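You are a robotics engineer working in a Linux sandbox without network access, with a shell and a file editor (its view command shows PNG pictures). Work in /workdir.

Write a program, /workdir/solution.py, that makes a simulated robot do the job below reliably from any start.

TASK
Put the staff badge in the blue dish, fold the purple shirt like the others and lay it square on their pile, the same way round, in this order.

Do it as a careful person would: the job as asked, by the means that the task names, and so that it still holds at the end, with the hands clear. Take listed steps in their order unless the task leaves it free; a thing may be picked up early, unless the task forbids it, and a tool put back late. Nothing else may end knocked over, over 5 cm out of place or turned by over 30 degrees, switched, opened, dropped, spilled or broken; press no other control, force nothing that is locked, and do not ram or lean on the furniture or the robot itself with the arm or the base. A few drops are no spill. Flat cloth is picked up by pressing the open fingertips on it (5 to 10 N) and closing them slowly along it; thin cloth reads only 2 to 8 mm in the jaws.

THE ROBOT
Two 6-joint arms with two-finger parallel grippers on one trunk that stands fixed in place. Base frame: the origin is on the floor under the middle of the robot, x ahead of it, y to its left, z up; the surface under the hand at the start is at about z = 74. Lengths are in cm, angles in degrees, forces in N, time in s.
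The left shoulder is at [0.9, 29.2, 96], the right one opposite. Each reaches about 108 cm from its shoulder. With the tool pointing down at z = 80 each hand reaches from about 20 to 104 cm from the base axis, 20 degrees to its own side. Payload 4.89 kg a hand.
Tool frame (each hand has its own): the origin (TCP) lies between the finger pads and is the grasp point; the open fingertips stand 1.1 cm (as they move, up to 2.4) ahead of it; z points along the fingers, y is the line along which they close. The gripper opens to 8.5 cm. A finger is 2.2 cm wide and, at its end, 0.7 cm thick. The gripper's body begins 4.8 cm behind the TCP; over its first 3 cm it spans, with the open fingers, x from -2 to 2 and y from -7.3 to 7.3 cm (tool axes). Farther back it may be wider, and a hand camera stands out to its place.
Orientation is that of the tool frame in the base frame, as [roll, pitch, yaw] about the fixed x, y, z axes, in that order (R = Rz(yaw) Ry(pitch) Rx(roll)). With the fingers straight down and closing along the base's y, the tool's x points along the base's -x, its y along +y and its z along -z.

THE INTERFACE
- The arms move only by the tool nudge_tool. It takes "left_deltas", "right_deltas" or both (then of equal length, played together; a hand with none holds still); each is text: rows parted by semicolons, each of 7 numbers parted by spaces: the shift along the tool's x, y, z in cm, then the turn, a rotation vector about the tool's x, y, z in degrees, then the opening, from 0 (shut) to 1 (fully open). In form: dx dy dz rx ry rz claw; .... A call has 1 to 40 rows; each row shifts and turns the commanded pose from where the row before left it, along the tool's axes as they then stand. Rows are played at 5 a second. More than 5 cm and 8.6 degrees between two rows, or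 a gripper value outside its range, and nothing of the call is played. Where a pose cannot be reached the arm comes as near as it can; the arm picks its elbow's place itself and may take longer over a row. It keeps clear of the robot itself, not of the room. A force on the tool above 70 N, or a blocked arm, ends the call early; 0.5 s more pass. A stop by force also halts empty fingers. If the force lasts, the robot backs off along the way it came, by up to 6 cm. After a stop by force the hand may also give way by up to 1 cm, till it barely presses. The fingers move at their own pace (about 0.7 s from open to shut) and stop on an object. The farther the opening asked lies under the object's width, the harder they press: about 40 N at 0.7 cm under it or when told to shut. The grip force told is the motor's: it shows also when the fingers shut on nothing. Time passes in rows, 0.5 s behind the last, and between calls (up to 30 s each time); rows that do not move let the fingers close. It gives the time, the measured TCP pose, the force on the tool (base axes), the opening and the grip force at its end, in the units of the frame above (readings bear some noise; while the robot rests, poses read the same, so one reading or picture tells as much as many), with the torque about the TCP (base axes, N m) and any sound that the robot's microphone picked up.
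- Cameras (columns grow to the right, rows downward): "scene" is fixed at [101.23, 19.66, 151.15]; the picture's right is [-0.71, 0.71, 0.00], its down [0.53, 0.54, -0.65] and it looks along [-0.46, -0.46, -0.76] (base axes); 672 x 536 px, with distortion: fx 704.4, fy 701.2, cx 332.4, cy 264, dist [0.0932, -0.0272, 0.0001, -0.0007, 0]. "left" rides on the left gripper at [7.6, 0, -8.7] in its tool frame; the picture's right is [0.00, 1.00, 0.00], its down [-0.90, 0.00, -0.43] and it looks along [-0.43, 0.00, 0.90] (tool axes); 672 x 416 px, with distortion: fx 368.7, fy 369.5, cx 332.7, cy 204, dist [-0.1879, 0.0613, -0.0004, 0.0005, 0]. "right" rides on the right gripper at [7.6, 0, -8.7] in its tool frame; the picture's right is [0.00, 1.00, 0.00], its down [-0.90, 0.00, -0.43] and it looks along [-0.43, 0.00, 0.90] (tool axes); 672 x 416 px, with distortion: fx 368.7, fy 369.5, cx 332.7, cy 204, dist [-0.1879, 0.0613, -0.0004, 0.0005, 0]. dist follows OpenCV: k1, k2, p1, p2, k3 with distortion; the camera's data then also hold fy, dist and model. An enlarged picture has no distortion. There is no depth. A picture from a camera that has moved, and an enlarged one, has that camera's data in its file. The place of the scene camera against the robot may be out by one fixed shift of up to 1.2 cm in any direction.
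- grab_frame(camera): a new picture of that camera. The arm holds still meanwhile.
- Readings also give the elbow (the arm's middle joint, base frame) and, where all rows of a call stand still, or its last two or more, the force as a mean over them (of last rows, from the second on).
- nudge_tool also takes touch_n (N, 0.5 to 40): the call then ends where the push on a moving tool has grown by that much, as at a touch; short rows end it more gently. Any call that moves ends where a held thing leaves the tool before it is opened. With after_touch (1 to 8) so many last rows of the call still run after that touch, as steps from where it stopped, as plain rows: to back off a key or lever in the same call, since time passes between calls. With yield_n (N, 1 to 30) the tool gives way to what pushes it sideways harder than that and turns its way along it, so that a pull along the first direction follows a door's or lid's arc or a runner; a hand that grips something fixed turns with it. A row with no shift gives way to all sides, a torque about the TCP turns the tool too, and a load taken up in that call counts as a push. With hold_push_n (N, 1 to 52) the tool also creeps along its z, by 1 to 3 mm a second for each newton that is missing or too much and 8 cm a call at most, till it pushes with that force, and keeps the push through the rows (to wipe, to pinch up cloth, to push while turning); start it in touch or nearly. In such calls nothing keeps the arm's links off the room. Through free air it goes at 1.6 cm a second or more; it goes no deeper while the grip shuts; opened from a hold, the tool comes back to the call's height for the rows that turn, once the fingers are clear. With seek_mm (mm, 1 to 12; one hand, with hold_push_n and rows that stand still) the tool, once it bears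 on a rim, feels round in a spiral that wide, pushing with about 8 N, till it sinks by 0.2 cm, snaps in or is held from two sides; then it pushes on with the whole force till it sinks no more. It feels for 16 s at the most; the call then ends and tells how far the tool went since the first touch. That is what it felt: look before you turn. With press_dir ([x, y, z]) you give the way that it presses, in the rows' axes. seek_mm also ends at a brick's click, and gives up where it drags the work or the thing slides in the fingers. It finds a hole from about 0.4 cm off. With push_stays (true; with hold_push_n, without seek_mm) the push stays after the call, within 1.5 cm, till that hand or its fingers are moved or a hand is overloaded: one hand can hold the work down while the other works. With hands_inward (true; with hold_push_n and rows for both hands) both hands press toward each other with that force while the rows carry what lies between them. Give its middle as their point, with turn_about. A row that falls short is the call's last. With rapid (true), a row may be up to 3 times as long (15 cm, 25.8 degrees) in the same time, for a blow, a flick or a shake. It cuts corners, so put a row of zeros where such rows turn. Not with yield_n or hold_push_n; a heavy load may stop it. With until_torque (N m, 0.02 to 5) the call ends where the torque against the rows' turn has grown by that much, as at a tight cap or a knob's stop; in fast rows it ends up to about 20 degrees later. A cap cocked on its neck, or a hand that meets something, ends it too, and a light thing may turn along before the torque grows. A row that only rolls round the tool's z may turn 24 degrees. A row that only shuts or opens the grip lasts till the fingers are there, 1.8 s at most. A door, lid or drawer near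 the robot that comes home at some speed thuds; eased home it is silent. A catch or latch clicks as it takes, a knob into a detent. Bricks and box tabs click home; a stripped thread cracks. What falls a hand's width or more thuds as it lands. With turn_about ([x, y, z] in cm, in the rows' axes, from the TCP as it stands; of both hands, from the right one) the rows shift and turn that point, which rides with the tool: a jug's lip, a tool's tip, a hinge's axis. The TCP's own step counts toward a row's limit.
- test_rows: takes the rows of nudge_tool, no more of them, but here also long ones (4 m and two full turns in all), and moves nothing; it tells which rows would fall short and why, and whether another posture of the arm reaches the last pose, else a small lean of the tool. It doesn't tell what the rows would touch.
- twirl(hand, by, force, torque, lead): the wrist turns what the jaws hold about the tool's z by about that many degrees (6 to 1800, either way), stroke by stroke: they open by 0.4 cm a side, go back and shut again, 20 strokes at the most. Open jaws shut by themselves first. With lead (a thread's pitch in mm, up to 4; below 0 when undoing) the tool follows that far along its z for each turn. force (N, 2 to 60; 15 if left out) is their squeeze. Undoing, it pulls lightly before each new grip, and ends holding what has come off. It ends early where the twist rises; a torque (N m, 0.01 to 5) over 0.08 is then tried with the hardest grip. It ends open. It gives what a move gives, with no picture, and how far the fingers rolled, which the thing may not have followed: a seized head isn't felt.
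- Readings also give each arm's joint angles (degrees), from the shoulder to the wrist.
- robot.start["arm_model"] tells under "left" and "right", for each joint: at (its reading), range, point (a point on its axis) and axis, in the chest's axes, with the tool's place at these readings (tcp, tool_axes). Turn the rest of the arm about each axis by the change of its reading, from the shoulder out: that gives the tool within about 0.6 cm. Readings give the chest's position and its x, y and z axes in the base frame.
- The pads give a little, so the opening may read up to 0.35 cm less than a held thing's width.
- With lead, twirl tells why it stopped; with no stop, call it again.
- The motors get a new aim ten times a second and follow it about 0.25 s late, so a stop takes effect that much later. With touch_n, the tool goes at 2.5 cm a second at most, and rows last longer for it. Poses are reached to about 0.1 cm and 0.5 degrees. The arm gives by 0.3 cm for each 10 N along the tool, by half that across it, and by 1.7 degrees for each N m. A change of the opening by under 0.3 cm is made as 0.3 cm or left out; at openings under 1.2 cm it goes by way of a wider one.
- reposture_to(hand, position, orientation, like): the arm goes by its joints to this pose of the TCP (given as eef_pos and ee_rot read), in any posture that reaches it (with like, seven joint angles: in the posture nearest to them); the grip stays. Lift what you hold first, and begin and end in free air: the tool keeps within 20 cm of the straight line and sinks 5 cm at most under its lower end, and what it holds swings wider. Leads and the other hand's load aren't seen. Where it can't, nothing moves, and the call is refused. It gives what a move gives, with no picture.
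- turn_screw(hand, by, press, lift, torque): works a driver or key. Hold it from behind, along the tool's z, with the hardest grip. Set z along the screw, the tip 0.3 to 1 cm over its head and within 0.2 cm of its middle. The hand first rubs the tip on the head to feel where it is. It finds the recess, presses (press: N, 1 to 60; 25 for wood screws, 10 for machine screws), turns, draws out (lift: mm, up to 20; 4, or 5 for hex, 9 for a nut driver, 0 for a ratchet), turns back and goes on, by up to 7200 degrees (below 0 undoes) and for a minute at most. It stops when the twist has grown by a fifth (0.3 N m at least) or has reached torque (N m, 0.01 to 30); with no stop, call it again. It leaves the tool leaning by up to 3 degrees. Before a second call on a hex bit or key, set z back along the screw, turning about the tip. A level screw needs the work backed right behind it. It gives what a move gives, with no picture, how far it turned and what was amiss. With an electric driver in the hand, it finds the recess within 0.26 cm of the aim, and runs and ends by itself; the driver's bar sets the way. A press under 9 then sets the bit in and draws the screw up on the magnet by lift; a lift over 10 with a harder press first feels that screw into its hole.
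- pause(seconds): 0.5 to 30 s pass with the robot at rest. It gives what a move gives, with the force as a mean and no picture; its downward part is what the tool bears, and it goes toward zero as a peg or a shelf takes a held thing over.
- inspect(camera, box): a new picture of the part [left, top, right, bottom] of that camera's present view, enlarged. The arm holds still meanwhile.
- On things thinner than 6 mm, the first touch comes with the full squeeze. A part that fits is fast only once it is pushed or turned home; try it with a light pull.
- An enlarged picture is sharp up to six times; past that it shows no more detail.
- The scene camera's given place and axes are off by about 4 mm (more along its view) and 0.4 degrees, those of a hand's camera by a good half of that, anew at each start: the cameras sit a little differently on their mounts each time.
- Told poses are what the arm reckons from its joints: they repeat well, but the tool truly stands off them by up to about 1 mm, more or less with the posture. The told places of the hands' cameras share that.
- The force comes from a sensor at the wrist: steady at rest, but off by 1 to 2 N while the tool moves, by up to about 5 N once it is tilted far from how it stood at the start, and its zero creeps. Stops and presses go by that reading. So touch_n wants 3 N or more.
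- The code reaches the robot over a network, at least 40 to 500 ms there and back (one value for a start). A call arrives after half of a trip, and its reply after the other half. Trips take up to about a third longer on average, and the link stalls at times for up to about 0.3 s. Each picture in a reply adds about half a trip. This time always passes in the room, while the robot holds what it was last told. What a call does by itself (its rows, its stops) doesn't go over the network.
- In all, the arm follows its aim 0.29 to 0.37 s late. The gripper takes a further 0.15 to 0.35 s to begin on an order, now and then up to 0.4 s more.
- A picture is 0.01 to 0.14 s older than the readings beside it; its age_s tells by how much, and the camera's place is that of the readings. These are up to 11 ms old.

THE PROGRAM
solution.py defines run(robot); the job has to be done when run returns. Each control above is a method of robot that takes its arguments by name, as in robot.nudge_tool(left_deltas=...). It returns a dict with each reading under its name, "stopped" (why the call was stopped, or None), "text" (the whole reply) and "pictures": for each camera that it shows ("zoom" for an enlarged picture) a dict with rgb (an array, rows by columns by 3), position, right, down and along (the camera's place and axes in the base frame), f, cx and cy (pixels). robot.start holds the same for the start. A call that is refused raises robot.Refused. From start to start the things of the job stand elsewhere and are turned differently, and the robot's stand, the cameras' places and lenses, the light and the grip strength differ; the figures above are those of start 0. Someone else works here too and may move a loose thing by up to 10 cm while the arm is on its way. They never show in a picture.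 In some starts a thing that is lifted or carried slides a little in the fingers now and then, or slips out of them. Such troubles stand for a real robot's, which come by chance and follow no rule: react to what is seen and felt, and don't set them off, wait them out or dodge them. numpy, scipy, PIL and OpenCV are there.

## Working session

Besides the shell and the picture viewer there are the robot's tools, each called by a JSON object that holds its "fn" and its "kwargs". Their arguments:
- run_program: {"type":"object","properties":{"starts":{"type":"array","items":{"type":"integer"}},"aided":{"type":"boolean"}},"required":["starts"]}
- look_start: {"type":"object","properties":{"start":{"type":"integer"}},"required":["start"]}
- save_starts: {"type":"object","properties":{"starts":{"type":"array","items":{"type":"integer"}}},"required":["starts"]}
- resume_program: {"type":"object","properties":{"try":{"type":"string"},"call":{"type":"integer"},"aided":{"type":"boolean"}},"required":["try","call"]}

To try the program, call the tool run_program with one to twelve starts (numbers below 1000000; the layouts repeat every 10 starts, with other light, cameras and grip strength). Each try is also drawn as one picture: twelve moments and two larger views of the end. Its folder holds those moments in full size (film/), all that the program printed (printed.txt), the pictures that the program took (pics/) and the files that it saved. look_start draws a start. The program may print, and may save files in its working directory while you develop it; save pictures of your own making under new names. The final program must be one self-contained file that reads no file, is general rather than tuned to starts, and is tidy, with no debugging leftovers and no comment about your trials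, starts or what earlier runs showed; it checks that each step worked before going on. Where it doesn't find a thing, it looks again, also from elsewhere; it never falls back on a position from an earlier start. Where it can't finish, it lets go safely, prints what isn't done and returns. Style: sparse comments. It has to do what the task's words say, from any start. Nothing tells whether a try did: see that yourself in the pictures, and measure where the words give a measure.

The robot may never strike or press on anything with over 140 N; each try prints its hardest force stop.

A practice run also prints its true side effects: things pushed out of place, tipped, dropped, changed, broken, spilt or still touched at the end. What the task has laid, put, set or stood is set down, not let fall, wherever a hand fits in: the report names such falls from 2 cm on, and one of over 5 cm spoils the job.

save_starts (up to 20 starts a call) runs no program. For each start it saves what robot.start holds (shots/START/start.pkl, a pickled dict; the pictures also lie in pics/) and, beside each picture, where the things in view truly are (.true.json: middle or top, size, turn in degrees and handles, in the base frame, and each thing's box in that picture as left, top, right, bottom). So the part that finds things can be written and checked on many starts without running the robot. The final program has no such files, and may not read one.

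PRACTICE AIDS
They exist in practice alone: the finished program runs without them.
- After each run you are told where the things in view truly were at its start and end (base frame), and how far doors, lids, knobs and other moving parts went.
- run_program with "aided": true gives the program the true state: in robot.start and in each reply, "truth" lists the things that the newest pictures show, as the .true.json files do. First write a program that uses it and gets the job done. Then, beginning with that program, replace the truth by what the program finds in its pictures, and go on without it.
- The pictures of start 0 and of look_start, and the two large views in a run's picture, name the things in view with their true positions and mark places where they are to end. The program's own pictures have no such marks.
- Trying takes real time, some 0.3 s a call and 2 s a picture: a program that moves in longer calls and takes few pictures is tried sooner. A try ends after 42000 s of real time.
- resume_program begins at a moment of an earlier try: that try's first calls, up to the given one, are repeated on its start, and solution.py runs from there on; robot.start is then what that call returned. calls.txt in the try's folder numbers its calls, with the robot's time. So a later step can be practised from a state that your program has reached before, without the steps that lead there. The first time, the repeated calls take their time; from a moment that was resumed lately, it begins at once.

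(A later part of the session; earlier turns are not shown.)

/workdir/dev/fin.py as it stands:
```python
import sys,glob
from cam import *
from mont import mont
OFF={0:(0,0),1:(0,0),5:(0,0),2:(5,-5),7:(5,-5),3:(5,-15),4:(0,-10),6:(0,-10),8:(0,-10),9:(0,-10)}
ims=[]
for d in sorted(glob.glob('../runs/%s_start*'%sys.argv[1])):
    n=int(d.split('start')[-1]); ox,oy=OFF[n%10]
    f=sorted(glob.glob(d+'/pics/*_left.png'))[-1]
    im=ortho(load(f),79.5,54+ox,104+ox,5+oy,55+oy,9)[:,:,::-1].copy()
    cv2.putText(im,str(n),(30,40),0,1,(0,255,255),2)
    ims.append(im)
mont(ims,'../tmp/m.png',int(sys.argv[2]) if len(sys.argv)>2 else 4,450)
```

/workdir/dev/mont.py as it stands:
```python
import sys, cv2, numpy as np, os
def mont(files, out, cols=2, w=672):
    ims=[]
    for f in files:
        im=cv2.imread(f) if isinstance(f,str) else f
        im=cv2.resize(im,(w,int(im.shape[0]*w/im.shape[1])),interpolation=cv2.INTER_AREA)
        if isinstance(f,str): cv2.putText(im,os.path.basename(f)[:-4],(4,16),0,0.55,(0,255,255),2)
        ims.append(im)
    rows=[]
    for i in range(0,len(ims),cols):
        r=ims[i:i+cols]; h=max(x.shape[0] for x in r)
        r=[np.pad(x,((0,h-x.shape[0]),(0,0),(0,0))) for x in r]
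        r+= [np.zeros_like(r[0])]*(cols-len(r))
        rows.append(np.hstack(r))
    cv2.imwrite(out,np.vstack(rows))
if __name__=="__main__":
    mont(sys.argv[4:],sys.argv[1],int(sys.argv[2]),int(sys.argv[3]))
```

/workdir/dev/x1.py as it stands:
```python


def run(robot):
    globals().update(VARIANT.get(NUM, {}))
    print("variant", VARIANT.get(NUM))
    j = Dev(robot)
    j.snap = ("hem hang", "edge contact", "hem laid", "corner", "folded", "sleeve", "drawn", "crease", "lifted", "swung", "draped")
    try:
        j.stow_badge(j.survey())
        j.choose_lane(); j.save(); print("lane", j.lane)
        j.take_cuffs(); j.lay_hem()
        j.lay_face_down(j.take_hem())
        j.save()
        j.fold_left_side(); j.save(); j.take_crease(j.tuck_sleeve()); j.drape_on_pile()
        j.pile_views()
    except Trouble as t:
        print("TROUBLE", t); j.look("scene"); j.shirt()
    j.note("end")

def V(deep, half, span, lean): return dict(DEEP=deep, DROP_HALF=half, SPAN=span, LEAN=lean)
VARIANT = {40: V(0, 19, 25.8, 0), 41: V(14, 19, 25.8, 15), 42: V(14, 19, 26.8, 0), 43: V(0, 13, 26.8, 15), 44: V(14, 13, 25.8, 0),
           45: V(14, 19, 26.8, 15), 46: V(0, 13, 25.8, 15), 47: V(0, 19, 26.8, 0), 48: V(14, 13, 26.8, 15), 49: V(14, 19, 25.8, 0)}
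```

```bash
cd /workdir/dev; cp job.py job_v020.py; sed -i "s/'\/pics\/\*_left.png'))\[-1\]/'\/pics\/*_left.png'))[-2]/; s/ortho(load(f),79.5/ortho(load(f),80.5/" fin.py; cat fin.py | tail -8; python3 fin.py 020 4
```

```text
ims=[]
for d in sorted(glob.glob('../runs/%s_start*'%sys.argv[1])):
    n=int(d.split('start')[-1]); ox,oy=OFF[n%10]
    f=sorted(glob.glob(d+'/pics/*_left.png'))[-2]
    im=ortho(load(f),80.5,54+ox,104+ox,5+oy,55+oy,9)[:,:,::-1].copy()
    cv2.putText(im,str(n),(30,40),0,1,(0,255,255),2)
    ims.append(im)
mont(ims,'../tmp/m.png',int(sys.argv[2]) if len(sys.argv)>2 else 4,450)
```

View /workdir/tmp/m.png

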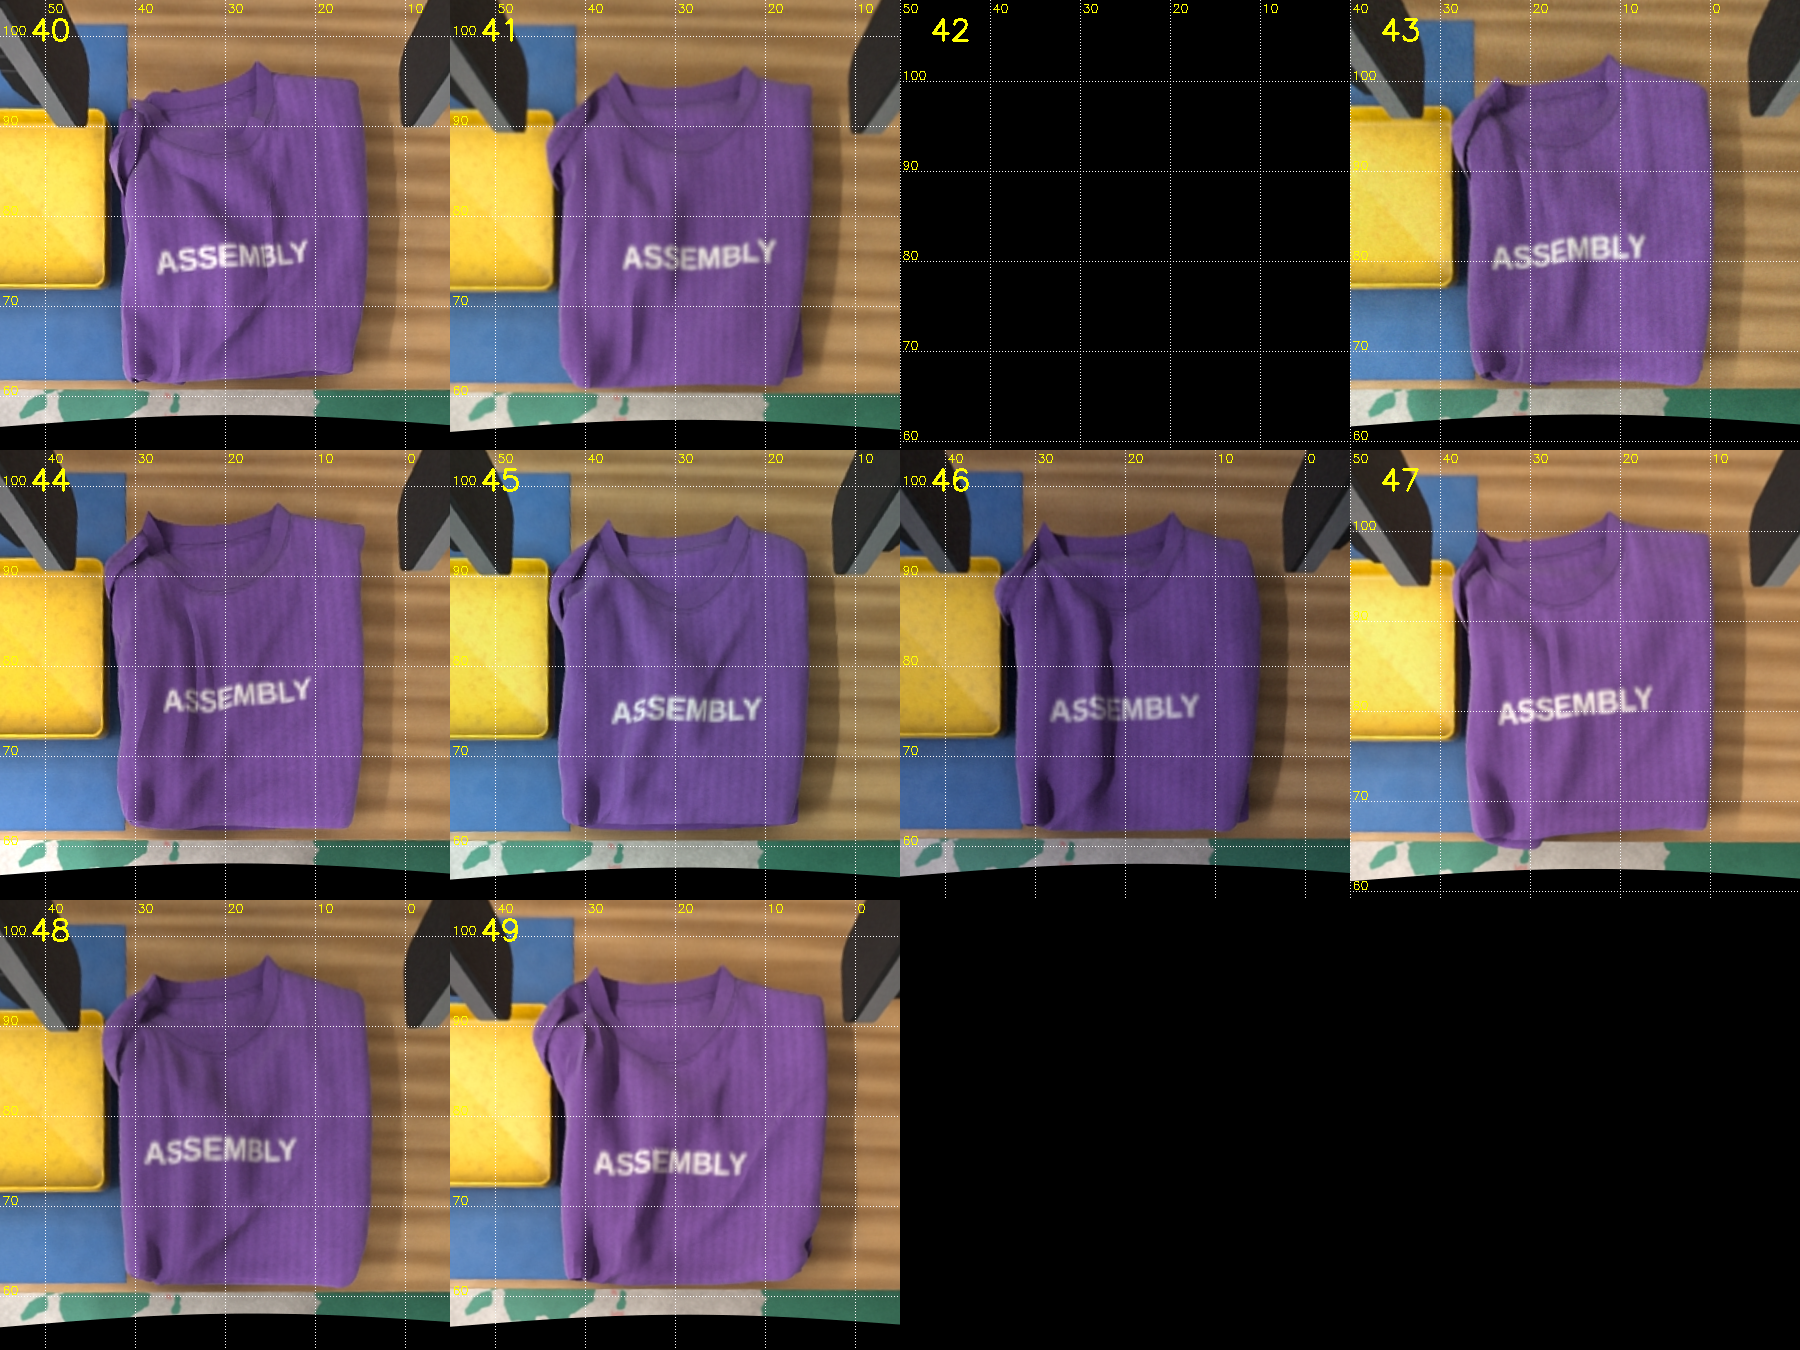

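```bash
cd /workdir/dev; wc -l core.py vis.py job.py hook.py x1.py; cat core.py
```

```text
  180 core.py
  262 vis.py
  558 job.py
   99 hook.py
   22 x1.py
 1121 total
import itertools
import math
from collections import namedtuple

import cv2
import numpy as np
from scipy import ndimage
from scipy.spatial.transform import Rotation

HANDS = ("left", "right")
SIDE = {"left": 1, "right": -1}
OTHER = {"left": "right", "right": "left"}
AHEAD, LEFT, UP = np.eye(3)
JAW = 8.5
CAM_AT = np.array([7.6, 0, -8.7])
CAM_AXES = np.array([[0, 1, 0], [-0.903, 0, -0.43], [-0.43, 0, 0.903]]).T


class Trouble(Exception):
    """A step did not work."""


def vec(*a):
    return np.array(a, float)


def unit(v):
    return np.asarray(v, float) / (np.linalg.norm(v) + 1e-12)


def along(heading):
    return vec(math.cos(math.radians(heading)), math.sin(math.radians(heading)), 0)


def turn(axis, degrees):
    return Rotation.from_rotvec(unit(axis) * degrees, degrees=True).as_matrix()


def down(yaw=0.0, lean=0.0, toward=0.0):
    """Fingers down, turned by yaw about the vertical, their tips leaned toward a heading."""
    return turn(along(toward - 90), lean) @ turn(UP, yaw) @ np.diag([-1.0, 1.0, -1.0])


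def facing(heading, lean, roll=0.0):
    """Fingers leaned toward a heading; at roll 0 the jaws are level and the camera is underneath."""
    return down(heading + roll, lean, heading)


def aim(eye, target, fingers=AHEAD):
    """The pose that has the hand camera look from eye at target, the fingers on the given side of the picture."""
    a = unit(target - eye)
    d = unit(fingers - a * (a @ fingers))
    r = Rotation.from_matrix(np.column_stack([np.cross(d, a), d, a]) @ CAM_AXES.T).as_matrix()
    return eye - r @ CAM_AT, r


def gaze(r, target, distance, rise=0.2):
    """The pose of orientation r that shows target above the fingers."""
    return target - r @ (distance * unit(CAM_AXES @ (0, -rise, 1)) + CAM_AT), r


def reach(opening):
    """How far the fingertips stand ahead of the TCP."""
    return 2.4 - 5.7 * (1 - math.sqrt(1 - (max(0, opening / 2 - 0.62) / 5.7) ** 2))


def tips(point, r, opening=0.0):
    """The pose that has the middle of the fingertips at a point."""
    return point - r[:, 2] * reach(opening), r, opening


def lag(z, sag=3.0):
    """How much nearer a slack cloth's end is when it is held at a height than when it lies."""
    return math.sqrt(z * z + 2 * sag * z) - sag * math.acosh(1 + z / sag)


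def posture(hand, p, r):
    """An arm's joint angles, its spare reach, and how far right its elbow or wrist gets."""
    mirror = vec(1, -SIDE[hand], 1)
    base = vec(6, -42, 96)
    z, x = r[:, 2] * mirror, r[:, 0] * mirror
    w = p * mirror - 24.2 * z - base
    radius = math.sqrt(max(w[0] ** 2 + w[1] ** 2 - 13.4 ** 2, 1e-6))
    q1 = math.degrees(math.atan2(w[1], w[0]) - math.atan2(13.4, radius))
    out, across = along(q1), along(q1 + 90)
    u = unit(np.cross(z, across))
    a, b = radius - 10 * u @ out, w[2] - 10 * u[2]
    span = math.hypot(a, b)
    q3 = math.acos(np.clip((span ** 2 - 42.5 ** 2 - 39.2 ** 2) / (2 * 42.5 * 39.2), -1, 1))
    q2 = math.atan2(a, b) - math.atan2(39.2 * math.sin(q3), 42.5 + 39.2 * math.cos(q3))
    rest = [q2, q3, q2 + q3 - math.atan2(-u[2], u @ out), math.acos(np.clip(z @ across, -1, 1)),
            math.atan2(np.cross(-u, x) @ z, -u @ x)]
    right = min((base[1] + k * out[1]) * mirror[1] for k in (a, 42.5 * math.sin(q2)))
    return vec(q1, *np.degrees(rest)), 81.7 - span if radius > 6 else -99, right


def margin(hand, pose, wall):
    """Roughly how many cm a pose is clear of the arm's limits and of the wall."""
    q, spare, right = posture(hand, *pose[:2])
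    return min(spare - 0.3, right - wall - 8, (159 - q[2]) / 3, (268 - q[3]) / 3, (q[3] + 60) / 3,
               (72 - abs(q[4] - 90)) / 3, (174 - abs(q[5])) / 3)


def turning(hand, start, end):
    """The turn between two poses as a function of progress, rolling the way the wrist allows."""
    (p, r), (q, s) = start[:2], end[:2]
    z = r.T @ s[:, 2]
    swing = unit(np.cross(UP, z)) * math.acos(np.clip(z[2], -1, 1))
    roll = Rotation.from_matrix(Rotation.from_rotvec(-swing).as_matrix() @ r.T @ s).as_rotvec(degrees=True)[2]

    def at(f):
        return r @ Rotation.from_rotvec(swing * f).as_matrix() @ turn(UP, roll * f)

    if abs(roll) > 15:
        wrist = [posture(hand, p + f * (q - p), at(f))[0][5] for f in np.linspace(0, 1, 7)]
        if np.abs(np.diff(wrist)).max() > 200:
            roll -= math.copysign(360, roll)
    return at, math.hypot(math.degrees(np.linalg.norm(swing)), roll)


class Rig:
    """The robot, moved by legs: dicts of hand -> (position, orientation, opening), None where unchanged."""

    def __init__(self, robot):
        self.robot = robot
        self.take(robot.start)
        self.asked = {h: min(JAW, self.width(h)) if self.width(h) > 1.5 else 0.0 for h in HANDS}

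    def take(self, reply):
        self.last = reply
        self.pos = {h: vec(*reply[h + "_eef_pos"]) for h in HANDS}
        self.rot = {h: Rotation.from_euler("xyz", reply[h + "_ee_rot"], degrees=True).as_matrix() for h in HANDS}

    def width(self, hand):
        return self.last[hand + "_grip_width"]

    def force(self, hand):
        return vec(*self.last[hand + "_wrist_force"])

    def tip(self, hand):
        return self.pos[hand] + self.rot[hand][:, 2] * reach(self.width(hand))

    def plan(self, legs, step, spin):
        state = {h: (self.pos[h], self.rot[h], self.asked[h]) for h in HANDS}
        path = {h: [] for h in HANDS if any(h in leg for leg in legs)}
        for leg in legs:
            count, moves = leg.get("rows", 1), {}
            for h in path:
                goal = tuple(old if new is None else new for old, new in zip(state[h], (*leg.get(h, ()), *[None] * 3)))
                at, angle = turning(h, state[h], goal)
                far = np.linalg.norm(goal[0] - state[h][0])
                count = max(count, math.ceil(far / leg.get("step", step) - 1e-6), math.ceil(angle / spin - 1e-6))
                moves[h], state[h] = (state[h], goal, at), goal
            for h, ((p, _, c), (q, _, d), at) in moves.items():
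                path[h] += [(p + f * (q - p), at(f), c + f * (d - c)) for f in np.arange(1, count + 1) / count]
        return path

    def rows(self, hand, poses):
        p, r, rows = self.pos[hand], self.rot[hand], []
        for q, s, opening in poses:
            row = (*r.T @ (q - p), *Rotation.from_matrix(r.T @ s).as_rotvec(degrees=True), np.clip(opening / JAW, 0, 1))
            rows.append(" ".join("%.3f" % v for v in row))
            p, r = q, s
        return "; ".join(rows)

    def go(self, *legs, step=4.5, spin=8.0, most=22, **options):
        """Plays the legs, in calls of at most so many rows; gives the reason if the robot stopped early."""
        path = self.plan(legs, step, spin)
        count = max(map(len, path.values()))
        size = math.ceil(count / math.ceil(count / (40 if options else most)))
        for i in range(0, count, size):
            part = {h: poses[i:i + size] for h, poses in path.items()}
            self.take(self.robot.nudge_tool(**{h + "_deltas": self.rows(h, v) for h, v in part.items()}, **options))
            self.asked.update({h: poses[-1][2] for h, poses in part.items()})
            if self.last["stopped"]:
                return self.last["stopped"]

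    def look(self, camera):
        pic = dict(self.robot.grab_frame(camera=camera)["pictures"][camera], on_hand=camera != "scene")
        return {**pic, **{k: vec(*pic[k]) for k in ("position", "right", "down", "along")}}
```

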